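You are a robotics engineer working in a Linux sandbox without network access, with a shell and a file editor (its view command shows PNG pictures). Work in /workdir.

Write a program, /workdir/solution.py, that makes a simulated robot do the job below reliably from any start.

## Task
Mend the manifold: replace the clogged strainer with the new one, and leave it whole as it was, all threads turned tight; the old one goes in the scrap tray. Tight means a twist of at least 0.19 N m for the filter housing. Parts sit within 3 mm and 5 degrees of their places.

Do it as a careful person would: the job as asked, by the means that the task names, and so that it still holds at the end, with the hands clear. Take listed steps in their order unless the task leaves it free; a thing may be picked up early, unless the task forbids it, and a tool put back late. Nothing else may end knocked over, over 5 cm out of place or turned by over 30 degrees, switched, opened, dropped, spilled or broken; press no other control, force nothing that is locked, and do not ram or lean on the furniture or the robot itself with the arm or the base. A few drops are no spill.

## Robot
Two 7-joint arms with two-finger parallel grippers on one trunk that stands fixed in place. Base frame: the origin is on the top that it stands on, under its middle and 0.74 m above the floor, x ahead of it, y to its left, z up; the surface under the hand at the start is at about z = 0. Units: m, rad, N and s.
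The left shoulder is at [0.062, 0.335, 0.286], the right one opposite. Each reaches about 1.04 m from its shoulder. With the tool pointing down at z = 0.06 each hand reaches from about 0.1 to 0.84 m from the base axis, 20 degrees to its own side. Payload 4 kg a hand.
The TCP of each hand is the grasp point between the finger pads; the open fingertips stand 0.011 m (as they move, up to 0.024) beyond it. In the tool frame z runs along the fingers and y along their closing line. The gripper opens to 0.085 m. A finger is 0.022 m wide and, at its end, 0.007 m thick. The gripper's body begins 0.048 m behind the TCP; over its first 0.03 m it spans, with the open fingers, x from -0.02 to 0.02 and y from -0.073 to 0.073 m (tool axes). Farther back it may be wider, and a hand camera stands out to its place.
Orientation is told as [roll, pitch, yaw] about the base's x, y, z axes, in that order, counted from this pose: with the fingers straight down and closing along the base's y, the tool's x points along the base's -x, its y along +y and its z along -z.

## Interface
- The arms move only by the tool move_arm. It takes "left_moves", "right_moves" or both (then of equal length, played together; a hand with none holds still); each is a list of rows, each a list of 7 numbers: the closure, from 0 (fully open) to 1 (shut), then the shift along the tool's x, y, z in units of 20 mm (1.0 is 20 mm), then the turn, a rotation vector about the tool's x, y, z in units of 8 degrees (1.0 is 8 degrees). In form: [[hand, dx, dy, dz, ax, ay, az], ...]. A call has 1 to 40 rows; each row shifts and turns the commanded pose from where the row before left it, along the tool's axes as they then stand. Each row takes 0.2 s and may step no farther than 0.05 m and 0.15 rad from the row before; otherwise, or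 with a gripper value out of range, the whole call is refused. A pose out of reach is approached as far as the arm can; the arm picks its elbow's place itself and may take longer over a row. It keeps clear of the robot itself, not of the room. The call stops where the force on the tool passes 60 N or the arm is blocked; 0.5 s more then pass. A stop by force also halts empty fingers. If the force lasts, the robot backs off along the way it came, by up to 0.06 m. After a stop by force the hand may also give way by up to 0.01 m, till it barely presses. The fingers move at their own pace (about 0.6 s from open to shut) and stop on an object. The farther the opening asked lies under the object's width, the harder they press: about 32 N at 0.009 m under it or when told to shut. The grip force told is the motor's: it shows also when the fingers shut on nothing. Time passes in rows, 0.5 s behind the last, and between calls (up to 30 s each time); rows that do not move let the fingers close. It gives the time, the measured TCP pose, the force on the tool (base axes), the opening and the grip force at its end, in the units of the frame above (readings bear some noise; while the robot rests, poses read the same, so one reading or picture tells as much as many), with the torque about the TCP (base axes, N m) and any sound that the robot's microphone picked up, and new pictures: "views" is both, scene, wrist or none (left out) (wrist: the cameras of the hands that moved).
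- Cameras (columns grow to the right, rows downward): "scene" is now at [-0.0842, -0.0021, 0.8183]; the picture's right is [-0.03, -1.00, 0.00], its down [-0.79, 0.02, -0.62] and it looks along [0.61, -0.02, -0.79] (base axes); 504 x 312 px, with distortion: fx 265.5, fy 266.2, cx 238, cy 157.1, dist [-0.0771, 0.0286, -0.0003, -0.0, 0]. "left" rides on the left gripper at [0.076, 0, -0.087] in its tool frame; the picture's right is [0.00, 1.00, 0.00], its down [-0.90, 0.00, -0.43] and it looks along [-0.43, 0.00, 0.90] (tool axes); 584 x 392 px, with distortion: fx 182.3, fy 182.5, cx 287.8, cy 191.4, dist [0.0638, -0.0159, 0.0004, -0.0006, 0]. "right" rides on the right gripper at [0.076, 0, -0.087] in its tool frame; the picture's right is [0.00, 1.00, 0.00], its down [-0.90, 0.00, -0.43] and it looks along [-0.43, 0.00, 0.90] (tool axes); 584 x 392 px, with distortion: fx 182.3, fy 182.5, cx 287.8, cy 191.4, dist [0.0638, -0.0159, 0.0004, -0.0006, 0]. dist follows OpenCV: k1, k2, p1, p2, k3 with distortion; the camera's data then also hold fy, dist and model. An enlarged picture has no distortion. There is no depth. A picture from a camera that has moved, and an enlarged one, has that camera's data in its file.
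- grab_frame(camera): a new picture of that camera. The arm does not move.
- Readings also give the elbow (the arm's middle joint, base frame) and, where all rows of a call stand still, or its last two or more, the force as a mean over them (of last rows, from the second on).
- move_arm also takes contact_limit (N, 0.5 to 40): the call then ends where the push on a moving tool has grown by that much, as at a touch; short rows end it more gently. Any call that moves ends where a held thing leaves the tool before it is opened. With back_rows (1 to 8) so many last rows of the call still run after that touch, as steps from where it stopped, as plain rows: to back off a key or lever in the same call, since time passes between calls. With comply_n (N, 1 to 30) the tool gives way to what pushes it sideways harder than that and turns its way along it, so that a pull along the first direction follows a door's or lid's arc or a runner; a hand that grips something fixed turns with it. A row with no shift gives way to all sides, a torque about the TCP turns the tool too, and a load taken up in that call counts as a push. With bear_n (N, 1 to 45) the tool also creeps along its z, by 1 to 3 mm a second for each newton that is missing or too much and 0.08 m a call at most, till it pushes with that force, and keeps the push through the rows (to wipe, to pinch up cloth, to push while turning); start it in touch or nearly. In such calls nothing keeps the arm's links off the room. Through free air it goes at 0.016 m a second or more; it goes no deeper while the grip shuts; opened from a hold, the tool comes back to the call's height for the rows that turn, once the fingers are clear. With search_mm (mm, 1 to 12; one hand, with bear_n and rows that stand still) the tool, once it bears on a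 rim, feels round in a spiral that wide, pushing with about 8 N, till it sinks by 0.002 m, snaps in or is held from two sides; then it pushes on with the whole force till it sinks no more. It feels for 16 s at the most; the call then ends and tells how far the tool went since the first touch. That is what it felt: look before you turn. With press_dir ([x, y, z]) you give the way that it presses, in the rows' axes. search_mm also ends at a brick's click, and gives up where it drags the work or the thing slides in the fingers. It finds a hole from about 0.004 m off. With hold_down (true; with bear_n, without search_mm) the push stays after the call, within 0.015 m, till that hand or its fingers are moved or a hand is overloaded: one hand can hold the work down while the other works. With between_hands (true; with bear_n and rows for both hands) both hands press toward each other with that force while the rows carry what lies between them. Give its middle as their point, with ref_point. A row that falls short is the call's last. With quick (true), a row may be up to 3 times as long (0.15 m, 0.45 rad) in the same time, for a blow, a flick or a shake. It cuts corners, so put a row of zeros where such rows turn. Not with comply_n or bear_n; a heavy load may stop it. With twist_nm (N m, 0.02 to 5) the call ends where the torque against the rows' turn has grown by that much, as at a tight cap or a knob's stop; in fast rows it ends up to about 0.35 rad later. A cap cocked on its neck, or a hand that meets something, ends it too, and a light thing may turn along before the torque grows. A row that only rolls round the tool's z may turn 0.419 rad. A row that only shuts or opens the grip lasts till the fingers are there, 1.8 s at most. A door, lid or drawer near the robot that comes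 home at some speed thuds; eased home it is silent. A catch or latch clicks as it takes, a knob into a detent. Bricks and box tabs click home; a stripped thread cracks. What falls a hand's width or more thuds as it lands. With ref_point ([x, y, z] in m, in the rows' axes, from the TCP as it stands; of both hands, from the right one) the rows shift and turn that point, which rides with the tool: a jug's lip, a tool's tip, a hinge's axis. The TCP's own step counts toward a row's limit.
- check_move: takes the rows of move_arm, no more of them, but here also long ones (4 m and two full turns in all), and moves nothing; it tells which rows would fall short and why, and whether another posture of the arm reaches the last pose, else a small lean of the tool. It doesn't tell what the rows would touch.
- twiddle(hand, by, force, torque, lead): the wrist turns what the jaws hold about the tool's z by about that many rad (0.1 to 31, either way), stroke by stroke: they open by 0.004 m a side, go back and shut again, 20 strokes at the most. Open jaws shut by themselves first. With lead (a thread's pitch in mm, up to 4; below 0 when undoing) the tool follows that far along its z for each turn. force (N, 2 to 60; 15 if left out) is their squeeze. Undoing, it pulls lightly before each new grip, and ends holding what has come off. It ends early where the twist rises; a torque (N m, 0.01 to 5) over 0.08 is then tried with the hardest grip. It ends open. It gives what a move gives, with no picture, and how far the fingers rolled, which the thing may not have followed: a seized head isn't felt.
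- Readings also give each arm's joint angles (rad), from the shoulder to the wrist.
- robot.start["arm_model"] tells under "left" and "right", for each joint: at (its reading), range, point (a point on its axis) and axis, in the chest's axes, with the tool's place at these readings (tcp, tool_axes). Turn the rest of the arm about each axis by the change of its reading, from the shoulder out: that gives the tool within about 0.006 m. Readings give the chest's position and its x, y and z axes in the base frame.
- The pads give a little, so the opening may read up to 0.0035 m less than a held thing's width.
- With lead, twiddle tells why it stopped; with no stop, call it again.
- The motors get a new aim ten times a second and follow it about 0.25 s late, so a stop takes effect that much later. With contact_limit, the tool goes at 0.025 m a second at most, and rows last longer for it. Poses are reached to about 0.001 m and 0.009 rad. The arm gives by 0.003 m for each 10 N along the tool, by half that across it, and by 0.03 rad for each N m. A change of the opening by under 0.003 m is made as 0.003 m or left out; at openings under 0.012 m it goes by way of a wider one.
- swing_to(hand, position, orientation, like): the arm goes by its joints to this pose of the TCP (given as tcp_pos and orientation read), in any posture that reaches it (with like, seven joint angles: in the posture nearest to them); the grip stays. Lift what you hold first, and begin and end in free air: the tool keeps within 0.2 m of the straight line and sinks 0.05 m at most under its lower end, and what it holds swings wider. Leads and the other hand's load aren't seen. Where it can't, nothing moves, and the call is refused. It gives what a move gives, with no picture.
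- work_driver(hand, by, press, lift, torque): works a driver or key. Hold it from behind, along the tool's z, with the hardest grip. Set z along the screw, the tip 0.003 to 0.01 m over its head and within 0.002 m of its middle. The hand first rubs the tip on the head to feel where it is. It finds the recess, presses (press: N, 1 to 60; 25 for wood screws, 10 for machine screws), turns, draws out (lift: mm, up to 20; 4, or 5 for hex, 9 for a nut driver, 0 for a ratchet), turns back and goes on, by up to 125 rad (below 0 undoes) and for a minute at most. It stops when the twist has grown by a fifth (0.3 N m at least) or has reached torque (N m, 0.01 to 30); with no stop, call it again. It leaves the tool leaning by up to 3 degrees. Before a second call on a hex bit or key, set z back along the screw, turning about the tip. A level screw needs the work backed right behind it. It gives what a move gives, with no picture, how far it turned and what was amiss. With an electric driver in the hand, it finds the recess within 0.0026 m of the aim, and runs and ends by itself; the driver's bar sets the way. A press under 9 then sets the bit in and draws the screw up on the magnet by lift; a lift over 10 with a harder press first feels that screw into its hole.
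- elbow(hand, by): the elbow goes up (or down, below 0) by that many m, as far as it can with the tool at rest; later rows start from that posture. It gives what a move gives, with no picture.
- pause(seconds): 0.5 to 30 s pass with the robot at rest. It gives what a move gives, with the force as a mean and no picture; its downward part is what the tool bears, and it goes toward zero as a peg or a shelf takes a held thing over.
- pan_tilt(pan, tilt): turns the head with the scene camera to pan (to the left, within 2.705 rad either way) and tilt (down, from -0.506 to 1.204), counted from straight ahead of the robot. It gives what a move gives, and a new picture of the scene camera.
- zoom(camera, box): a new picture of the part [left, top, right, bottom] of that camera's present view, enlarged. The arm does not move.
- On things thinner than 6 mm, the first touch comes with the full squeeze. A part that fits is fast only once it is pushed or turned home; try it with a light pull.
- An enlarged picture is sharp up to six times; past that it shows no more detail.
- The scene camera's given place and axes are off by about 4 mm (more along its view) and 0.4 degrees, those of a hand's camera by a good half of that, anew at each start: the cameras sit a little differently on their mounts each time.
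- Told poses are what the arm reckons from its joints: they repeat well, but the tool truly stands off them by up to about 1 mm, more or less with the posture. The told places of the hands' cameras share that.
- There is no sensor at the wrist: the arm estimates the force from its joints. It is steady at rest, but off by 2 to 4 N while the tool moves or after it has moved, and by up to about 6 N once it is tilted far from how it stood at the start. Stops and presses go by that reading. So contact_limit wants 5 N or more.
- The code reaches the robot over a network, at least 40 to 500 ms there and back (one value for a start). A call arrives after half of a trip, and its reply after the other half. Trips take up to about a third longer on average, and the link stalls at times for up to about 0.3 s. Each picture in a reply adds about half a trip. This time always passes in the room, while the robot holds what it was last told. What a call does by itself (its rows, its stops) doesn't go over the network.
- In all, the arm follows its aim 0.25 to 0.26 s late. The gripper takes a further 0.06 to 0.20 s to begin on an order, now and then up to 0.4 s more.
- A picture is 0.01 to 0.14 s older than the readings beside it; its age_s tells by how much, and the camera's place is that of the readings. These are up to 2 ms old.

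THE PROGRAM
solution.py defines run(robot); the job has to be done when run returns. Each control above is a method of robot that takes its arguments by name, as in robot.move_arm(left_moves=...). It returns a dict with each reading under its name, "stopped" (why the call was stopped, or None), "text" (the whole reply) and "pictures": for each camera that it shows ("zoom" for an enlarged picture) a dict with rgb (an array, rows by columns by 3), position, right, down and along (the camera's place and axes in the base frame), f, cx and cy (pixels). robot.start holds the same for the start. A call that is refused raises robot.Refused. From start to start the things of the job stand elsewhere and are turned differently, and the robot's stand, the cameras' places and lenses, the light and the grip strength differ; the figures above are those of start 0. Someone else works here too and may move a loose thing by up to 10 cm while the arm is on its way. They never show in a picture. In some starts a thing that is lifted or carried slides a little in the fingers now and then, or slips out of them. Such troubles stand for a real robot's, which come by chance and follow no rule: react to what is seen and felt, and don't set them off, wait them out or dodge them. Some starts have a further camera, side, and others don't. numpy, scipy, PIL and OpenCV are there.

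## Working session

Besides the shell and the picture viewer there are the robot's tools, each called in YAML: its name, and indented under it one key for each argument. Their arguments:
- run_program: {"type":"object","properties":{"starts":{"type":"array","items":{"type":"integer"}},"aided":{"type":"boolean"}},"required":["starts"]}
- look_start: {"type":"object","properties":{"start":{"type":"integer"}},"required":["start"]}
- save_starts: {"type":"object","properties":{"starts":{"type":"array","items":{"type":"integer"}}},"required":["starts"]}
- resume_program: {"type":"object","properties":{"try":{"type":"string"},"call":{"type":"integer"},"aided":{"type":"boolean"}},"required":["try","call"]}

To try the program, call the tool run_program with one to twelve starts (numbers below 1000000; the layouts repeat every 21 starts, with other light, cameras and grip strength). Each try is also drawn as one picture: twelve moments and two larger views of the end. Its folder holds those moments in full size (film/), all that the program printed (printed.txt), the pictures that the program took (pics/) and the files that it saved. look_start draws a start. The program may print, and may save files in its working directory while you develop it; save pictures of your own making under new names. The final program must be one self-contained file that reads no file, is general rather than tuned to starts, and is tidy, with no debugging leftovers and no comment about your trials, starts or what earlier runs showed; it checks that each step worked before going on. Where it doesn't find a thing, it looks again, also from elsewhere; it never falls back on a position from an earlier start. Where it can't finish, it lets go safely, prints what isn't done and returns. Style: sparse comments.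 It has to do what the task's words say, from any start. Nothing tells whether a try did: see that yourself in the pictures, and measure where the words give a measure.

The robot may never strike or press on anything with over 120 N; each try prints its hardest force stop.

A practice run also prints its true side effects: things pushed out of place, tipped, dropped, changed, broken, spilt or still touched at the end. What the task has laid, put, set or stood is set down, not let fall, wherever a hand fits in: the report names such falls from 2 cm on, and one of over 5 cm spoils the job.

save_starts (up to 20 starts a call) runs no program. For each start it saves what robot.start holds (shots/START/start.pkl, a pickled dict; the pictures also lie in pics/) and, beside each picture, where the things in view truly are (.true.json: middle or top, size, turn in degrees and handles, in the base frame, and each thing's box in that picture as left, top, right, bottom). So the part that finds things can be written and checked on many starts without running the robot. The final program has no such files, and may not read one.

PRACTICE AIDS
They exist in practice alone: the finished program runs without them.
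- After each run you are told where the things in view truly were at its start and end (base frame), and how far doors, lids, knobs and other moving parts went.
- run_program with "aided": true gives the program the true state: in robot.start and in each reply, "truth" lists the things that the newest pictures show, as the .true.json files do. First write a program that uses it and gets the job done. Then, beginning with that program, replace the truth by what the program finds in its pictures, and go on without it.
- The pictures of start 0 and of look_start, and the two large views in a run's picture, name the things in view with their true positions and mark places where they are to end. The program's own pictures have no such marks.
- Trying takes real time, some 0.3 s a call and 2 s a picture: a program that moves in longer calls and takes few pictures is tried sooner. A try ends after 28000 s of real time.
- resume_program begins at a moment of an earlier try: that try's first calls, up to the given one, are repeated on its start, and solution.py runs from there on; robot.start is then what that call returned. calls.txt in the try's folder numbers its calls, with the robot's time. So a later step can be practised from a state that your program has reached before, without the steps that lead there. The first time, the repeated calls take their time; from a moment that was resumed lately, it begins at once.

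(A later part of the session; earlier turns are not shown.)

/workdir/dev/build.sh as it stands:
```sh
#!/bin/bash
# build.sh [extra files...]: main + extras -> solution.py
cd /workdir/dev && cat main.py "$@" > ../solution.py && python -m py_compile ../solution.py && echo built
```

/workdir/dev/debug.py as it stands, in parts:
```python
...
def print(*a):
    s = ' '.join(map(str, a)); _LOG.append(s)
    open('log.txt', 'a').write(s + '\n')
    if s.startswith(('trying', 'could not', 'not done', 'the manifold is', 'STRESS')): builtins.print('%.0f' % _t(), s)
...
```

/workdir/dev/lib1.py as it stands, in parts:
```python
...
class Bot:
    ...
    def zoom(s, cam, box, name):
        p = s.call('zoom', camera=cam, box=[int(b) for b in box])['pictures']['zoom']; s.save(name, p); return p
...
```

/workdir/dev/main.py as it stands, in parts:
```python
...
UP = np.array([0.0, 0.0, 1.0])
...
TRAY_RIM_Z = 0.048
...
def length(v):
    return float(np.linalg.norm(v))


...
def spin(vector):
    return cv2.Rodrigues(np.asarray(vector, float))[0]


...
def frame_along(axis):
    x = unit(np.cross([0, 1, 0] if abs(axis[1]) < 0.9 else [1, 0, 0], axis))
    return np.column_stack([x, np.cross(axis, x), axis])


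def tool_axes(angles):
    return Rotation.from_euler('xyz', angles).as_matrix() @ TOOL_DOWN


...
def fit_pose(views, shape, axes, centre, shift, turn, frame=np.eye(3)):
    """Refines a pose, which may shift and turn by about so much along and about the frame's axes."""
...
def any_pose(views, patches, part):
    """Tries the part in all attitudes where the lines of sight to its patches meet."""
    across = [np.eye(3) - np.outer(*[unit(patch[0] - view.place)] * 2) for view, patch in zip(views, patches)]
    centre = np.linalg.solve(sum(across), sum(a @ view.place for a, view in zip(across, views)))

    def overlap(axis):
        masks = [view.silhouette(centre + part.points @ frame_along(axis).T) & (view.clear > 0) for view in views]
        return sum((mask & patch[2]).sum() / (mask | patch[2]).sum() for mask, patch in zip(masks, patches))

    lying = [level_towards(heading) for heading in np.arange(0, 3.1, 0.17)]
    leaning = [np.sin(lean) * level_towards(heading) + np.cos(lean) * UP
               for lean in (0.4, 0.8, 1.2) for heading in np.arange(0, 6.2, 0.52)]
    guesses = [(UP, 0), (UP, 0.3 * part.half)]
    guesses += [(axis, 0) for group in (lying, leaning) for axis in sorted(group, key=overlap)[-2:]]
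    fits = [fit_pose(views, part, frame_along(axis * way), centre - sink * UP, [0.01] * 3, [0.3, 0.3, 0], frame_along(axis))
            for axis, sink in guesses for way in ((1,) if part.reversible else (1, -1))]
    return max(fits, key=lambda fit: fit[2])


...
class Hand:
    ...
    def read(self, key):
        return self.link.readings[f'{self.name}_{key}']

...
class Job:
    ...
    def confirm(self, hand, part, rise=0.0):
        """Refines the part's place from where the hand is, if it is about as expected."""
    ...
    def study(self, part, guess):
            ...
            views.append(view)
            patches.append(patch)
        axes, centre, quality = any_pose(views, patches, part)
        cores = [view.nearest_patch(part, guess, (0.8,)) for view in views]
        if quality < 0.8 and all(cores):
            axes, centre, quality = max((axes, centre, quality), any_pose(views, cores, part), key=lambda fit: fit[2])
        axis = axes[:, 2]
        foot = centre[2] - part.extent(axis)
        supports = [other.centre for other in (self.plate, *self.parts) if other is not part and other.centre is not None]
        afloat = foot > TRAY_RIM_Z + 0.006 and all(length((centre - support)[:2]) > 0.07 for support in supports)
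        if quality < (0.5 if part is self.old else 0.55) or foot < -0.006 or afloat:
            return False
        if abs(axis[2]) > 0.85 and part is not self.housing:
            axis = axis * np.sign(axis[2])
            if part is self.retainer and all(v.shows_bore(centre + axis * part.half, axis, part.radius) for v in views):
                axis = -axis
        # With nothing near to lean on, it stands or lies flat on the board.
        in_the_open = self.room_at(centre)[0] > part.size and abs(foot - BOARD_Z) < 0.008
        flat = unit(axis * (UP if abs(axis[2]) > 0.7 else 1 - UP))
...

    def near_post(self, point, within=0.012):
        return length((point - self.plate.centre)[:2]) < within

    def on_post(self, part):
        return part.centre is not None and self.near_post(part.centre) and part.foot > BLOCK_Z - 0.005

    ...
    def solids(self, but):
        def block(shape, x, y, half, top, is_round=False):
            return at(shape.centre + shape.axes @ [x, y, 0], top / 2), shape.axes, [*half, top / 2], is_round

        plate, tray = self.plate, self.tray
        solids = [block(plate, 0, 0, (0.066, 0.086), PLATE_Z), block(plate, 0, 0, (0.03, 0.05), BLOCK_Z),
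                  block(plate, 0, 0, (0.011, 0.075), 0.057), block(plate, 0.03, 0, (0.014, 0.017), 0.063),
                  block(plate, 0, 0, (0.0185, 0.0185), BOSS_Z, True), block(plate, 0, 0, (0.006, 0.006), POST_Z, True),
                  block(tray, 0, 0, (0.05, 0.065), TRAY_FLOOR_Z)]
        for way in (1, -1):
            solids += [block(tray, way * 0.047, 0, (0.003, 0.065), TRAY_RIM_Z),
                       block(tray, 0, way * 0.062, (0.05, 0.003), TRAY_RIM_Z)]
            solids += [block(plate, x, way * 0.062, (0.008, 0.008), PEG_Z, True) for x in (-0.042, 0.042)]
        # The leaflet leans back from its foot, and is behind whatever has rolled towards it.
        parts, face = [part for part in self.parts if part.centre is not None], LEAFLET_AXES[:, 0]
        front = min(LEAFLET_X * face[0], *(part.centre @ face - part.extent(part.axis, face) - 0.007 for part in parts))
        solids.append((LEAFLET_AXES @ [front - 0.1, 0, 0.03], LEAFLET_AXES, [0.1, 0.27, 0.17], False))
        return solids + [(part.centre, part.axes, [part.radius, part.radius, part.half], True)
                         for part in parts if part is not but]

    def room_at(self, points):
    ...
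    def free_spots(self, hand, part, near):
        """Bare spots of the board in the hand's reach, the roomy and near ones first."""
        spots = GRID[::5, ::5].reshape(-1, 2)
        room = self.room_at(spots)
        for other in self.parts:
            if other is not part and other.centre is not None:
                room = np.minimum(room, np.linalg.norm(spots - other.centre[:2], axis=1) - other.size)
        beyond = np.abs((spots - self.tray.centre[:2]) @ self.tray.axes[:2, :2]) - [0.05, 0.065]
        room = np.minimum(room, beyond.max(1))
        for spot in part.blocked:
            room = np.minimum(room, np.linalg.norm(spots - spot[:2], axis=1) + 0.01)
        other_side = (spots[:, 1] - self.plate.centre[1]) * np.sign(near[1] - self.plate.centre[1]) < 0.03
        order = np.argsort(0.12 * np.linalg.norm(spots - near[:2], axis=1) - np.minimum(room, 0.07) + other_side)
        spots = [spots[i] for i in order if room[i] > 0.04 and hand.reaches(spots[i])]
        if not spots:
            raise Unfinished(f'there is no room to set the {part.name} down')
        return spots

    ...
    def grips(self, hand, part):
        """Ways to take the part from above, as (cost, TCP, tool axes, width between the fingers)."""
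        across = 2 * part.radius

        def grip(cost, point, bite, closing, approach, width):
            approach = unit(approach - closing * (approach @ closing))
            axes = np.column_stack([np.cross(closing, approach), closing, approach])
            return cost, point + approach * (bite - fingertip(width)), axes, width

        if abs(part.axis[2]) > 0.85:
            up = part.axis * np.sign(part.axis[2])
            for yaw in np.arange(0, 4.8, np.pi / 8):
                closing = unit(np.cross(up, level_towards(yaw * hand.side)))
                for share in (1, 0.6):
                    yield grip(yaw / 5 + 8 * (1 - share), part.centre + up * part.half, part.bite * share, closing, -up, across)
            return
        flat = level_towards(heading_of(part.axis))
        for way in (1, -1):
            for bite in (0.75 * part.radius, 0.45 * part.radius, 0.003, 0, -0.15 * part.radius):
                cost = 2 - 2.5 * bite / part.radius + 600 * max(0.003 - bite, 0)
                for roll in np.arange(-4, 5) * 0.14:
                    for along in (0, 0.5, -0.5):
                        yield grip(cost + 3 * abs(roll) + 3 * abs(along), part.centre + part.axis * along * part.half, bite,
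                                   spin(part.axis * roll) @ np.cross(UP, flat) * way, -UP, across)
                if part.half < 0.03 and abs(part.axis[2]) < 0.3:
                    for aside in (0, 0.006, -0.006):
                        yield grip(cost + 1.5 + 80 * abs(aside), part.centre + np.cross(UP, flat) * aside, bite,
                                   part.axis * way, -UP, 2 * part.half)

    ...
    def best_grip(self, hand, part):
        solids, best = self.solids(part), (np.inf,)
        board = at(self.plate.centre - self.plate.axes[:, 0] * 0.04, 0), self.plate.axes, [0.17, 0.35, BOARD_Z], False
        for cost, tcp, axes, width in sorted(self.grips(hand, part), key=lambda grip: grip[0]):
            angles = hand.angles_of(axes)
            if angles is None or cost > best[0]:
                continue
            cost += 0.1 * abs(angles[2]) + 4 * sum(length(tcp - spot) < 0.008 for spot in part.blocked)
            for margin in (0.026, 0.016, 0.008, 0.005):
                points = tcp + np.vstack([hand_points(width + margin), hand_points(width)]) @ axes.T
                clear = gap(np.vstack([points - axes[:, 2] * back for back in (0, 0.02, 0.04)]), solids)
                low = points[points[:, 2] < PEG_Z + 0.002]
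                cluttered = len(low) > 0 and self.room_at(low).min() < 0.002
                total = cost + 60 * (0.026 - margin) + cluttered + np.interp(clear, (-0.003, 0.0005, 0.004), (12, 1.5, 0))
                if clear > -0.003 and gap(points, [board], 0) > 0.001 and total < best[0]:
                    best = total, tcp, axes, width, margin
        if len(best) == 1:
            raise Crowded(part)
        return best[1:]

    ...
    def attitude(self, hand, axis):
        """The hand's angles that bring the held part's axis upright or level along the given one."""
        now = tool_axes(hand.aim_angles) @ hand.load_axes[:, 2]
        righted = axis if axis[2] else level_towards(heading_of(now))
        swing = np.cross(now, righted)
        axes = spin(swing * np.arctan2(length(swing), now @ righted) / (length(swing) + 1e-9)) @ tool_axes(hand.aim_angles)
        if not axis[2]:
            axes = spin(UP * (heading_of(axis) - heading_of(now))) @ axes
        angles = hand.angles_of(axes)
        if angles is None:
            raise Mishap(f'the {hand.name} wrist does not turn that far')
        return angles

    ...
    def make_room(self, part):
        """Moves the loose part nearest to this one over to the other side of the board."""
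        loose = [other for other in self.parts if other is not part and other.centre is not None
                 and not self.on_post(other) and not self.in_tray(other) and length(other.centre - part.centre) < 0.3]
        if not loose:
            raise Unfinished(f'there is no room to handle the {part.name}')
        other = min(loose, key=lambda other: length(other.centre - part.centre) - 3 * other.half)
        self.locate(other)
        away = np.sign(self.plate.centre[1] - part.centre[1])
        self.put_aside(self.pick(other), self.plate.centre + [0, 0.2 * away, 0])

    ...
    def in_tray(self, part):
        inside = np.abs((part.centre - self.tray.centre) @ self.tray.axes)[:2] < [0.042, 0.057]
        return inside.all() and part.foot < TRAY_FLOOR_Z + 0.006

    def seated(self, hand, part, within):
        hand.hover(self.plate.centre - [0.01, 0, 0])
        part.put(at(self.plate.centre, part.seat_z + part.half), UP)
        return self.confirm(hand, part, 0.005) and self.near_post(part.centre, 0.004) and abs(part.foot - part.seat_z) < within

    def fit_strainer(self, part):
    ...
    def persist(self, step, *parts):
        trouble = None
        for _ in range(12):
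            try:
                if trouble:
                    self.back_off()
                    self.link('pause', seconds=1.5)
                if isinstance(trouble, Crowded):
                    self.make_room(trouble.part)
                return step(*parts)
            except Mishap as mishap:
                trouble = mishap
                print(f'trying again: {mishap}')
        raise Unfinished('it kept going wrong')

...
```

```bash
cd /workdir; for r in runs/023_*; do echo "== $r $(grep -c SLID $r/log.txt) slid, $(grep -c UNSURE $r/log.txt) unsure, snap: $(grep -c 'BEAR.*snap' $r/log.txt)"; grep "glide: twist" $r/log.txt | awk '{printf "%s ", $4}'; echo; done
```

```text
== runs/023_start21 1 slid, 0 unsure, snap: 1
0.08 0.07 0.10 0.09 0.04 0.03 0.05 0.02 0.02 0.01 0.02 0.05 0.40 0.43 0.39 0.46 0.40 0.39 0.32 0.22 0.05 0.28 0.63 0.58 0.48 0.36 0.33 
== runs/023_start34 0 slid, 0 unsure, snap: 1
-0.15 -0.07 -0.07 -0.07 -0.03 0.07 0.05 -0.07 -0.07 -0.06 -0.01 -0.03 -0.10 -0.13 -0.15 -0.13 -0.10 -0.13 -0.16 -0.17 -0.12 -0.03 -0.05 -0.03 0.02 0.06 0.01 -0.13 -0.22 -0.21 -0.06 -0.13 -0.16 -0.07 -0.10 0.13 0.09 0.10 0.16 0.16 0.09 0.12 0.18 0.05 -0.04 0.31 0.56 0.59 
== runs/023_start35 0 slid, 0 unsure, snap: 1
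-0.13 -0.01 -0.04 -0.08 0.03 0.03 0.04 0.07 -0.09 -0.05 -0.06 -0.11 0.33 0.40 0.30 0.21 0.09 0.04 0.26 0.19 0.29 0.42 0.56 0.51 0.41 0.42 0.45 
== runs/023_start36 1 slid, 0 unsure, snap: 1
-0.04 0.05 0.06 0.05 0.01 -0.05 0.01 -0.08 -0.11 -0.13 -0.17 -0.07 0.37 0.36 0.26 0.23 0.00 0.13 0.04 0.00 -0.01 0.30 0.41 0.39 0.27 0.35 0.28 
== runs/023_start37 0 slid, 0 unsure, snap: 1
-0.11 -0.11 -0.21 -0.11 -0.12 -0.06 -0.06 -0.10 0.00 -0.19 -0.15 -0.16 0.00 0.06 0.12 0.18 0.15 0.18 0.14 0.22 0.38 0.75 
== runs/023_start38 0 slid, 0 unsure, snap: 1
0.00 0.03 -0.03 -0.02 -0.03 -0.02 -0.08 -0.08 -0.14 -0.10 0.02 0.03 0.23 0.26 0.25 0.39 0.33 0.30 0.23 0.10 0.05 0.42 0.67 0.65 
== runs/023_start39 0 slid, 0 unsure, snap: 1
0.12 0.28 0.20 0.09 0.04 0.09 0.22 0.14 -0.02 -0.02 -0.11 0.05 0.13 0.16 0.19 0.20 0.24 0.24 0.19 0.28 0.24 0.25 0.09 0.19 0.12 0.08 -0.01 0.05 0.00 -0.03 0.00 0.14 0.07 0.11 0.15 0.07 0.05 0.05 0.35 0.34 0.51 0.37 0.30 0.14 -0.01 -0.12 0.04 0.46 0.65 0.59 0.62 
== runs/023_start40 0 slid, 0 unsure, snap: 1
-0.04 -0.03 -0.01 0.09 0.05 0.04 0.08 0.03 0.03 -0.05 -0.01 -0.01 0.19 0.22 0.24 0.18 0.12 0.01 0.23 0.29 0.29 0.30 0.58 0.59 0.50 0.39 0.38 
== runs/023_start42 0 slid, 0 unsure, snap: 1
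-0.05 0.04 0.15 0.11 0.01 0.10 0.11 0.11 0.09 0.13 0.05 0.00 0.39 0.28 0.22 0.45 0.37 0.41 0.53 0.77 0.85 
== runs/023_start43 0 slid, 0 unsure, snap: 1
-0.06 -0.12 0.01 0.19 -0.02 0.04 0.05 -0.03 0.07 0.20 0.12 0.14 0.31 0.32 0.25 0.50 0.43 0.42 0.37 0.79 0.95 
== runs/023_start44 0 slid, 0 unsure, snap: 1
0.03 -0.04 -0.11 -0.10 -0.14 -0.10 -0.20 -0.18 -0.08 -0.06 -0.08 -0.03 0.34 0.32 0.33 0.57 0.42 0.35 0.22 0.40 0.70 0.77 
== runs/023_start45 1 slid, 0 unsure, snap: 1
0.03 0.03 -0.01 0.01 0.10 0.11 0.04 0.03 0.04 0.05 0.06 0.15 0.24 0.15 0.12 0.13 0.13 0.11 0.13 0.11 0.15 0.10 0.04 0.14 -0.01 0.10 0.08 0.03 -0.03 0.10 0.13 0.00 0.06 0.04 0.06 0.07 0.48 0.45 0.60 0.49 0.50 0.39 0.30 0.20 0.15 0.33 0.63 0.60 0.50 0.51 0.48 
```

View /workdir/runs/023_start45/film.png

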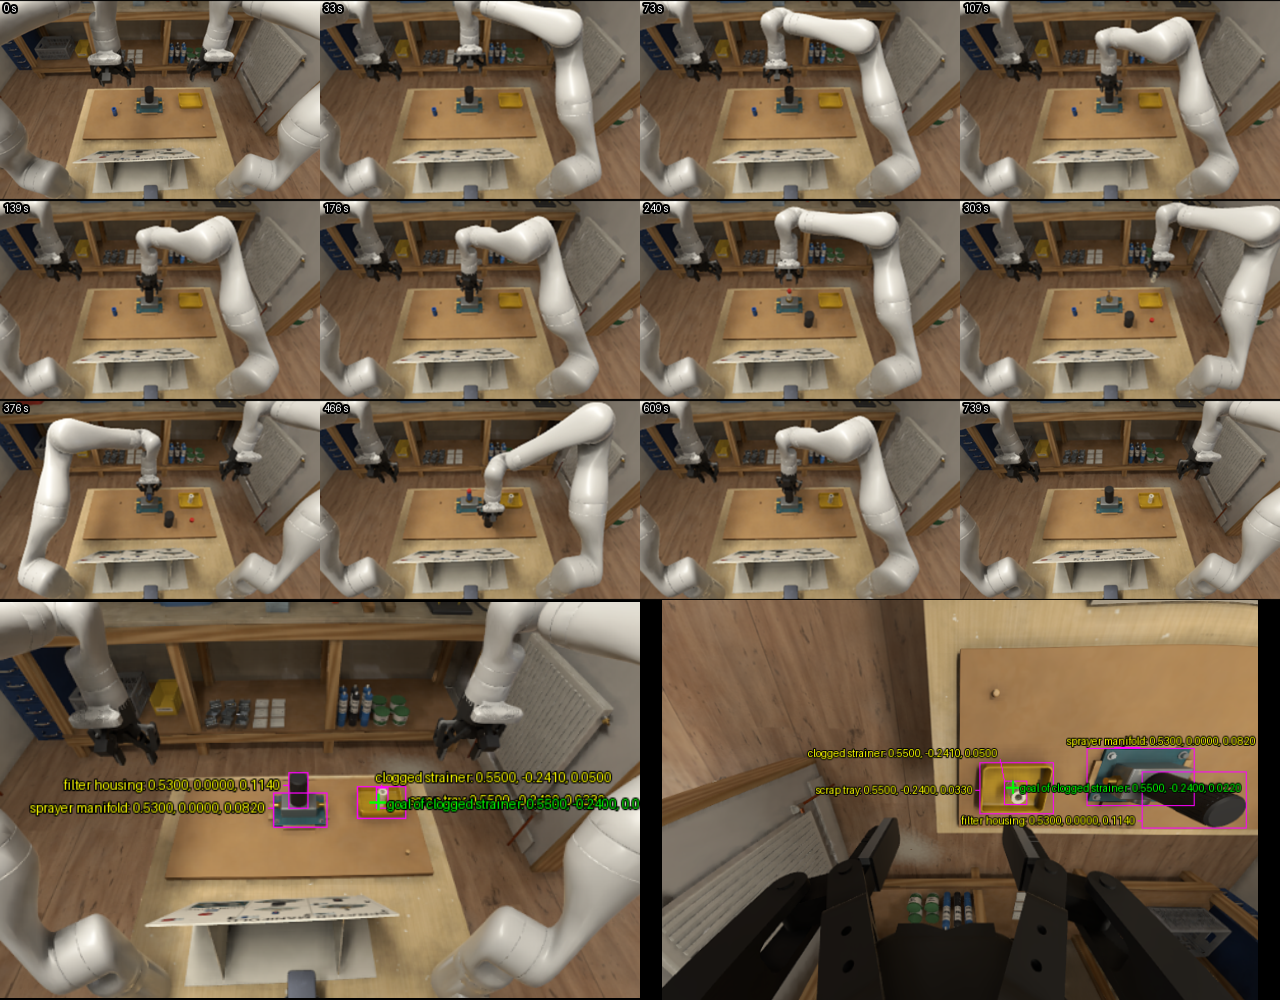

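```bash
cd /workdir; tail -45 runs/023_start36/calls.txt | tr '\n' ';'; echo; tail -50 runs/023_start36/log.txt | cut -c1-160; ls dev
```

```text
288 523.5 s move_arm;289 524.4 s move_arm;290 525.9 s move_arm;291 526.8 s move_arm;292 528.0 s move_arm;293 529.9 s move_arm;294 530.8 s move_arm;295 531.8 s move_arm;296 532.7 s move_arm;297 533.7 s move_arm;298 534.6 s move_arm;299 535.6 s move_arm;300 536.5 s move_arm;301 537.4 s move_arm;302 538.4 s move_arm;303 539.3 s move_arm;304 540.3 s move_arm;305 541.2 s move_arm;306 542.0 s move_arm;307 544.5 s move_arm;308 545.5 s move_arm;309 546.4 s move_arm;310 547.3 s move_arm;311 549.0 s move_arm;312 550.0 s move_arm;313 550.9 s move_arm;314 551.9 s move_arm;315 552.8 s move_arm;316 553.8 s move_arm;317 554.7 s move_arm;318 555.6 s move_arm;319 556.6 s move_arm;320 557.5 s move_arm;321 558.5 s move_arm;322 559.4 s move_arm;323 560.4 s move_arm;324 561.3 s move_arm;325 562.3 s move_arm;326 564.0 s move_arm;327 565.6 s move_arm;328 567.2 s move_arm;329 570.5 s move_arm;330 570.6 s zoom;331 571.6 s move_arm;332 574.9 s move_arm;
 391.7 check_hold: ok last fit [ 0.2  0.3 28.9] tilt -0.9 model [-0.5  0.  28. ] q=0.88 #52
 394.0 glide: stop pos [530.6   0.5 151.3] F=[-0.5, -0.2, -2.4]
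 395.2 glide: stop pos [530.6   0.5 151.3] F=[-0.5, -0.2, -2.7]
 395.2 feel: True pos [530.6   0.5 151.3] foot 75.3 F=[-0.5, -0.2, -2.7] snd=popsnap
 400.3 clamp: right w=47.1 gf=28 load=[-0.1  0.  28.3] F=[-0.1, -1.8, -0.1]
 409.9 screw: False -3.14 yaw -3.45 pos [530.5   0.6 150. ] F=[-2.3, -3.1, 0.2] Tz=-0.06
 419.4 clamp: right w=47.1 gf=28 load=[-0.2  0.  28.1] F=[-2.8, -2.2, -0.1]
 430.7 screw: False -3.14 yaw -3.44 pos [530.4   0.8 148.5] F=[-2.0, -2.2, 0.0] Tz=0.02
 439.8 clamp: right w=47.1 gf=28 load=[-0.5  0.  28. ] F=[-2.3, -1.9, 0.1]
 453.1 screw: False -3.14 yaw -3.45 pos [531.    0.6 146.9] F=[0.1, -2.4, -1.0] Tz=0.05
 461.4 clamp: right w=47.1 gf=28 load=[-0.3  0.  27.6] F=[-1.5, -1.4, -0.6]
 473.9 screw: False -3.14 yaw -3.44 pos [530.7   0.7 145. ] F=[0.1, -1.8, -0.7] Tz=-0.12
 485.9 clamp: right w=47.1 gf=28 load=[-0.2  0.  28.3] F=[-4.1, -1.4, 0.6]
 495.2 screw: False -3.14 yaw -3.44 pos [530.9   0.8 144. ] F=[-1.9, -1.4, -0.2] Tz=0.00
 506.7 clamp: right w=47.1 gf=28 load=[-0.4  0.  27.5] F=[-2.6, -2.4, 0.5]
 517.2 screw: False -3.14 yaw -3.43 pos [530.8   0.8 141.9] F=[-0.1, -1.6, 0.1] Tz=0.22
 525.9 clamp: right w=47.1 gf=28 load=[ 0.7  0.  28.2] F=[-1.2, -0.8, 0.1]
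 526.8 screw: True -3.14 yaw -0.32 pos [531.3   0.7 142.6] F=[-1.9, 0.7, -0.5] Tz=-0.17
 530.8 glide: twist -0.04 lag -0.001
 531.8 glide: twist 0.05 lag -0.002
 532.7 glide: twist 0.06 lag 0.000
 533.7 glide: twist 0.05 lag -0.003
 534.6 glide: twist 0.01 lag 0.001
 535.6 glide: twist -0.05 lag 0.000
 536.5 glide: twist 0.01 lag 0.000
 537.4 glide: twist -0.08 lag -0.001
 538.4 glide: twist -0.11 lag -0.002
 539.3 glide: twist -0.13 lag -0.003
 540.3 glide: twist -0.17 lag 0.004
 541.2 glide: twist -0.07 lag 0.001
 549.0 clamp: right w=47.1 gf=28 load=[ 0.1  0.  28. ] F=[-3.7, -2.0, 1.1]
 550.0 glide: twist 0.37 lag 0.000
 550.9 glide: twist 0.36 lag -0.005
 551.9 glide: twist 0.26 lag -0.004
 552.8 glide: twist 0.23 lag -0.011
 553.8 glide: twist 0.00 lag -0.016
 554.7 glide: twist 0.13 lag -0.015
 555.6 glide: twist 0.04 lag -0.012
 556.6 glide: twist 0.00 lag -0.015
 557.5 glide: twist -0.01 lag -0.017
 558.5 glide: twist 0.30 lag -0.008
 559.4 glide: twist 0.41 lag -0.005
 560.4 glide: twist 0.39 lag -0.001
 561.3 glide: twist 0.27 lag -0.002
 562.3 glide: twist 0.35 lag -0.011
 564.0 glide: twist 0.28 lag -0.014
 564.0 snug: True
 570.5 confirm: True housing c=[531.4   0.7 114.1] ax=[0.0, 0.0, 1.0] q=0.91 #53
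done: screw the housing tight
the manifold is mended
aided1.py
aided2.py
build.sh
cal.pkl
cfg.py
colours.py
colstat.py
data1.py
debug.py
exp1.py
lg.sh
lib0.py
lib1.py
main.py
main_v19.py
main_v22.py
mont.py
ot.py
stress.py
t1.py
t10.py
t11.py
t2.py
t3.py
t4.py
t5.py
t6.py
t7.py
t8.py
t9.py
u1.py
u2.py
v1.py
v2.py
v3.py
v4.py
v5.py
v6.py
v7.py
vision.py
vt.py
x1.py
```

```bash
cd /workdir; cat > solution.py <<'E'
import numpy as np
def run(robot):
    def yaw():
        r = robot.zoom(camera='right', box=[150, 100, 450, 300])
        return [(t['name'], {k: v for k, v in t.items() if k in ('turn', 'centre', 'tilt', 'turned')}) for t in r.get('truth') or [] if 'housing' in t['name']]
    def go(c, a):
        r = robot.move_arm(right_moves=[[c, 0, 0, 0, 0, 0, a / np.radians(8)], [c, 0, 0, 0, 0, 0, 0]])
        return r
    print(yaw())
    r = robot.move_arm(right_moves=[[1, 0, 0, 0, 0, 0, 0]])
    for i in range(30):
        r = go(1, 0.025)
        print(i, 'yaw %.3f Tz %.2f w %.4f gf %.0f' % (r['right_orientation'][2], r['right_wrist_torque'][2], r['right_gripper_width'], r['right_gripper_force']), r.get('heard') or '', yaw() if i % 3 == 2 else '')
    robot.move_arm(right_moves=[[0.2, 0, 0, 0, 0, 0, 0]])
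    r = go(0.2, 0.0)
    print('open', r['right_wrist_torque'][2], yaw())
    robot.move_arm(right_moves=[[1, 0, 0, 0, 0, 0, 0]])
    for i in range(30):
        r = go(1, -0.025)
        print(i, 'yaw %.3f Tz %.2f w %.4f gf %.0f' % (r['right_orientation'][2], r['right_wrist_torque'][2], r['right_gripper_width'], r['right_gripper_force']), r.get('heard') or '', yaw() if i % 3 == 2 else '')
E
```

```text
(no output)
```

resume_program:
  try: "023_start36"
  call: 310
  aided: true

```text
start 36: the program ran to its end; ended at 612 s after 86 calls; force stops 0; side effects: manifold housing is still touched; picture: runs/024_start36/film.png
truly, at the start (base frame, m): new strainer middle [0.497, 0.198, 0.046], turned -126.0 degrees; filter housing middle [0.53, 0.0, 0.114], turned 90.0 degrees; manifold scrap top [0.55, -0.24, 0.022], turned 90.0 degrees; scrap tray middle [0.55, -0.24, 0.033], turned 90.0 degrees; leaflet middle [0.195, 0.049, 0.133], turned 90.0 degrees; sprayer manifold middle [0.53, 0.0, 0.082], turned 90.0 degrees; sprayer filter board middle [0.49, 0.0, 0.016], turned 90.0 degrees
truly, at the end (base frame, m): new strainer middle [0.531, 0.001, 0.108], turned -126.0 degrees; filter housing middle [0.531, 0.001, 0.115], turned -53.0 degrees; clogged strainer middle [0.551, -0.241, 0.05], turned 90.0 degrees; manifold scrap top [0.55, -0.239, 0.022], turned 90.0 degrees; sprayer manifold middle [0.531, 0.001, 0.082], turned 90.0 degrees; sprayer filter board middle [0.49, 0.0, 0.016], turned 90.0 degrees; scrap tray middle [0.55, -0.239, 0.033], turned 90.0 degrees; leaflet middle [0.195, 0.049, 0.133], turned 90.0 degrees; waste trap board middle [0.445, 0.0, -0.177], turned 90.0 degrees
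1, 0.114], 'tilt': 0})]
21 yaw -1.633 Tz 0.42 w 0.0481 gf 28  
22 yaw -1.660 Tz 0.38 w 0.0481 gf 28  
23 yaw -1.684 Tz 0.32 w 0.0481 gf 27  [('filter housing', {'centre': [0.531, 0.001, 0.114], 'tilt': 0})]
24 yaw -1.710 Tz 0.36 w 0.0481 gf 28  
25 yaw -1.744 Tz 0.24 w 0.0481 gf 28  
26 yaw -1.763 Tz 0.19 w 0.0476 gf 28  [('filter housing', {'centre': [0.531, 0.001, 0.114], 'tilt': 0})]
27 yaw -1.791 Tz 0.09 w 0.0476 gf 28  
28 yaw -1.817 Tz 0.11 w 0.0476 gf 28  
29 yaw -1.843 Tz 0.09 w 0.0471 gf 28  [('filter housing', {'centre': [0.531, 0.001, 0.114], 'tilt': 0})]
open 0.01 [('filter housing', {'centre': [0.531, 0.001, 0.114], 'tilt': 0})]
0 yaw -1.836 Tz -0.33 w 0.0471 gf 28  
1 yaw -1.806 Tz -0.38 w 0.0471 gf 28  
2 yaw -1.785 Tz -0.44 w 0.0471 gf 28  [('filter housing', {'centre': [0.531, 0.001, 0.114], 'tilt': 0})]
3 yaw -1.761 Tz -0.43 w 0.0471 gf 28  
4 yaw -1.730 Tz -0.43 w 0.0471 gf 28  
5 yaw -1.707 Tz -0.40 w 0.0471 gf 28  [('filter housing', {'centre': [0.531, 0.001, 0.114], 'tilt': 0})]
6 yaw -1.684 Tz -0.37 w 0.0471 gf 28  
7 yaw -1.656 Tz -0.37 w 0.0471 gf 28  
8 yaw -1.630 Tz -0.32 w 0.0471 gf 27  [('filter housing', {'centre': [0.531, 0.001, 0.115], 'tilt': 0})]
9 yaw -1.604 Tz -0.28 w 0.0471 gf 28  
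10 yaw -1.583 Tz -0.29 w 0.0471 gf 27  
11 yaw -1.553 Tz -0.30 w 0.0471 gf 28  [('filter housing', {'centre': [0.531, 0.001, 0.115], 'tilt': 0})]
12 yaw -1.532 Tz -0.27 w 0.0471 gf 28  
13 yaw -1.508 Tz -0.22 w 0.0471 gf 28  
14 yaw -1.476 Tz -0.21 w 0.0471 gf 27  [('filter housing', {'centre': [0.531, 0.001, 0.115], 'tilt': 0})]
15 yaw -1.454 Tz -0.18 w 0.0471 gf 28  
16 yaw -1.424 Tz -0.18 w 0.0471 gf 28  
17 yaw -1.400 Tz -0.18 w 0.0471 gf 27  [('filter housing', {'centre': [0.531, 0.001, 0.115], 'tilt': 0})]
18 yaw -1.377 Tz -0.17 w 0.0471 gf 28  
19 yaw -1.349 Tz -0.13 w 0.0471 gf 28  
20 yaw -1.325 Tz -0.14 w 0.0471 gf 28  [('filter housing', {'centre': [0.531, 0.001, 0.115], 'tilt': 0})]
21 yaw -1.302 Tz -0.18 w 0.0471 gf 28  
22 yaw -1.280 Tz -0.20 w 0.0471 gf 28  
23 yaw -1.253 Tz -0.18 w 0.0471 gf 28  [('filter housing', {'centre': [0.531, 0.001, 0.115], 'tilt': 0})]
24 yaw -1.227 Tz -0.19 w 0.0471 gf 28  
25 yaw -1.199 Tz -0.15 w 0.0471 gf 27  
26 yaw -1.176 Tz -0.11 w 0.0471 gf 28  [('filter housing', {'centre': [0.531, 0.001, 0.115], 'tilt': 0})]
27 yaw -1.154 Tz -0.10 w 0.0471 gf 27  
28 yaw -1.122 Tz -0.12 w 0.0471 gf 28  
29 yaw -1.098 Tz -0.09 w 0.0471 gf 28  [('filter housing', {'centre': [0.531, 0.001, 0.115], 'tilt': 0})]
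```

```bash
cd /workdir; awk 'length>120{print FILENAME": "FNR": "length}' dev/main.py; python -m pyflakes dev/main.py 2>&1 | head; python - <<'E'
import ast,re,collections
s=open('dev/main.py').read(); t=ast.parse(s)
names=[n.name for n in ast.walk(t) if isinstance(n,(ast.FunctionDef,ast.ClassDef))]+[x.id for n in t.body if isinstance(n,ast.Assign) for x in n.targets if isinstance(x,ast.Name)]
print([n for n in names if len(re.findall(r'\b'+n+r'\b',s))<2])
E
grep -n "#" dev/main.py
```

```text
dev/main.py: 364: 124
dev/main.py: 696: 122
dev/main.py: 811: 128
dev/main.py: 819: 124
dev/main.py: 859: 122
dev/main.py: 914: 123
dev/main.py: 1174: 127
python3.13: No module named pyflakes
['run', '__call__']
17:# Heights of the work (m).
56:# ---------------------------------------------------------------- geometry
142:# ---------------------------------------------------------------- seeing
144:# Arguments: the logarithms of red/green, blue/green and green, each less the board's.
176:        self.blocked = []  # places where handling it has not worked since it was last set down
330:            # Stray edge points count for little; straying from the start counts in full.
369:# ---------------------------------------------------------------- moving
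561:# ---------------------------------------------------------------- the job
580:    # ---- finding things
657:            # The plate's rounded edges make it look wider or narrower with the light.
704:        # With nothing near to lean on, it stands or lies flat on the board.
752:    # ---- room to work in
767:        # The leaflet leans back from its foot, and is behind whatever has rolled towards it.
795:    # ---- handling parts
831:        # One corner of the fingertips clears the board now, the other one after the turn.
1072:    # ---- the thread
1136:    # ---- the steps
```

```bash
cd /workdir; python - <<'E'
p='dev/main.py'; s=open(p).read()
def rep(a,b):
    global s
    assert s.count(a)==1,(s.count(a),a)
    s=s.replace(a,b)
rep('''    fits = [fit_pose(views, part, frame_along(axis * way), centre - sink * UP, [0.01] * 3, [0.3, 0.3, 0], frame_along(axis))
''','''    fits = [fit_pose(views, part, frame_along(axis * way), centre - sink * UP,
                     [0.01] * 3, [0.3, 0.3, 0], frame_along(axis))
''')
rep('''        supports = [other.centre for other in (self.plate, *self.parts) if other is not part and other.centre is not None]
        afloat = foot > TRAY_RIM_Z + 0.006 and all(length((centre - support)[:2]) > 0.07 for support in supports)
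''','''        supports = [self.plate, *self.others(part)]
        afloat = foot > TRAY_RIM_Z + 0.006 and all(length((centre - other.centre)[:2]) > 0.07 for other in supports)
''')
rep('''    def near_post(self, point, within=0.012):
''','''    def others(self, part):
        return [other for other in self.parts if other is not part and other.centre is not None]

    def near_post(self, point, within=0.012):
''')
rep('''        for other in self.parts:
            if other is not part and other.centre is not None:
                room = np.minimum(room, np.linalg.norm(spots - other.centre[:2], axis=1) - other.size)
''','''        for other in self.others(part):
            room = np.minimum(room, np.linalg.norm(spots - other.centre[:2], axis=1) - other.size)
''')
rep('''        loose = [other for other in self.parts if other is not part and other.centre is not None
                 and not self.on_post(other) and not self.in_tray(other) and length(other.centre - part.centre) < 0.3]
''','''        loose = [other for other in self.others(part)
                 if not self.on_post(other) and not self.in_tray(other) and length(other.centre - part.centre) < 0.3]
''')
rep('''        return solids + [(part.centre, part.axes, [part.radius, part.radius, part.half], True)
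                         for part in parts if part is not but]
''','''        return solids + [(part.centre, part.axes, [part.radius, part.radius, part.half], True)
                         for part in self.others(but)]
''')
rep('''                    yield grip(yaw / 5 + 8 * (1 - share), part.centre + up * part.half, part.bite * share, closing, -up, across)
''','''                    yield grip(yaw / 5 + 8 * (1 - share), part.centre + up * part.half, part.bite * share,
                               closing, -up, across)
''')
rep('''                        yield grip(cost + 3 * abs(roll) + 3 * abs(along), part.centre + part.axis * along * part.half, bite,
                                   spin(part.axis * roll) @ np.cross(UP, flat) * way, -UP, across)
''','''                        yield grip(cost + 3 * abs(roll) + 3 * abs(along), part.centre + part.axis * along * part.half,
                                   bite, spin(part.axis * roll) @ np.cross(UP, flat) * way, -UP, across)
''')
rep('''                total = cost + 60 * (0.026 - margin) + cluttered + np.interp(clear, (-0.003, 0.0005, 0.004), (12, 1.5, 0))
''','''                cramped = np.interp(clear, (-0.003, 0.0005, 0.004), (12, 1.5, 0))
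                total = cost + 60 * (0.026 - margin) + cluttered + cramped
''')
rep('''        axes = spin(swing * np.arctan2(length(swing), now @ righted) / (length(swing) + 1e-9)) @ tool_axes(hand.aim_angles)
''','''        swing *= np.arctan2(length(swing), now @ righted) / (length(swing) + 1e-9)
        axes = spin(swing) @ tool_axes(hand.aim_angles)
''')
rep('''        return self.confirm(hand, part, 0.005) and self.near_post(part.centre, 0.004) and abs(part.foot - part.seat_z) < within
''','''        return (self.confirm(hand, part, 0.005) and self.near_post(part.centre, 0.004)
                and abs(part.foot - part.seat_z) < within)
''')
rep('''            except Mishap as mishap:
''','''            except (Mishap, np.linalg.LinAlgError, cv2.error) as mishap:
''')
open(p,'w').write(s)
E
awk 'length>120{print FILENAME": "FNR": "length}' dev/main.py; dev/build.sh debug.py; diff dev/main_v22.py dev/main.py
```

```text
built
108,111d107
< def lookout(point):
<     return np.clip(point[:2], (LEAFLET_X + 0.1, -0.42), (0.66, 0.42))
< 
< 
368c364,365
<     fits = [fit_pose(views, part, frame_along(axis * way), centre - sink * UP, [0.01] * 3, [0.3, 0.3, 0], frame_along(axis))
---
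>     fits = [fit_pose(views, part, frame_along(axis * way), centre - sink * UP,
>                      [0.01] * 3, [0.3, 0.3, 0], frame_along(axis))
394a392
>         self.shoulder = np.array([0.062, 0.335 * self.side])
437c435,440
<         return length(point[:2] - [0.062, 0.335 * self.side]) < 0.71 and point[1] * self.side > -0.14
---
>         return length(point[:2] - self.shoulder) < 0.71 and point[1] * self.side > -0.14
> 
>     def lookout(self, point):
>         """A place near the point over which the hand can hover."""
>         out = np.clip(point[:2], (LEAFLET_X + 0.1, -0.42), (0.66, 0.42)) - self.shoulder
>         return self.shoulder + out * min(1, 0.69 / length(out))
678c681
<             hand.hover(lookout(guess + [dx, dy, 0]))
---
>             hand.hover(hand.lookout(guess + [dx, dy, 0]))
694c697,699
<         if quality < (0.5 if part is self.old else 0.55) or foot < -0.006:
---
>         supports = [self.plate, *self.others(part)]
>         afloat = foot > TRAY_RIM_Z + 0.006 and all(length((centre - other.centre)[:2]) > 0.07 for other in supports)
>         if quality < (0.5 if part is self.old else 0.55) or foot < -0.006 or afloat:
714a720,722
>     def others(self, part):
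>         return [other for other in self.parts if other is not part and other.centre is not None]
> 
723c731
<         hand.hover(lookout(centre - [0.01, 0, 0]))
---
>         hand.hover(hand.lookout(centre - [0.01, 0, 0]))
768c776
<                          for part in parts if part is not but]
---
>                          for part in self.others(but)]
777,779c785,786
<         for other in self.parts:
<             if other is not part and other.centre is not None:
<                 room = np.minimum(room, np.linalg.norm(spots - other.centre[:2], axis=1) - other.size)
---
>         for other in self.others(part):
>             room = np.minimum(room, np.linalg.norm(spots - other.centre[:2], axis=1) - other.size)
807c814,815
<                     yield grip(yaw / 5 + 8 * (1 - share), part.centre + up * part.half, part.bite * share, closing, -up, across)
---
>                     yield grip(yaw / 5 + 8 * (1 - share), part.centre + up * part.half, part.bite * share,
>                                closing, -up, across)
815,816c823,824
<                         yield grip(cost + 3 * abs(roll) + 3 * abs(along), part.centre + part.axis * along * part.half, bite,
<                                    spin(part.axis * roll) @ np.cross(UP, flat) * way, -UP, across)
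---
>                         yield grip(cost + 3 * abs(roll) + 3 * abs(along), part.centre + part.axis * along * part.half,
>                                    bite, spin(part.axis * roll) @ np.cross(UP, flat) * way, -UP, across)
855c863,864
<                 total = cost + 60 * (0.026 - margin) + cluttered + np.interp(clear, (-0.003, 0.0005, 0.004), (12, 1.5, 0))
---
>                 cramped = np.interp(clear, (-0.003, 0.0005, 0.004), (12, 1.5, 0))
>                 total = cost + 60 * (0.026 - margin) + cluttered + cramped
910c919,920
<         axes = spin(swing * np.arctan2(length(swing), now @ righted) / (length(swing) + 1e-9)) @ tool_axes(hand.aim_angles)
---
>         swing *= np.arctan2(length(swing), now @ righted) / (length(swing) + 1e-9)
>         axes = spin(swing) @ tool_axes(hand.aim_angles)
1001,1002c1011,1012
<         loose = [other for other in self.parts if other is not part and other.centre is not None
<                  and not self.on_post(other) and not self.in_tray(other) and length(other.centre - part.centre) < 0.3]
---
>         loose = [other for other in self.others(part)
>                  if not self.on_post(other) and not self.in_tray(other) and length(other.centre - part.centre) < 0.3]
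1170c1180,1181
<         return self.confirm(hand, part, 0.005) and self.near_post(part.centre, 0.004) and abs(part.foot - part.seat_z) < within
---
>         return (self.confirm(hand, part, 0.005) and self.near_post(part.centre, 0.004)
>                 and abs(part.foot - part.seat_z) < within)
1246c1257
<             except Mishap as mishap:
---
>             except (Mishap, np.linalg.LinAlgError, cv2.error) as mishap:
```

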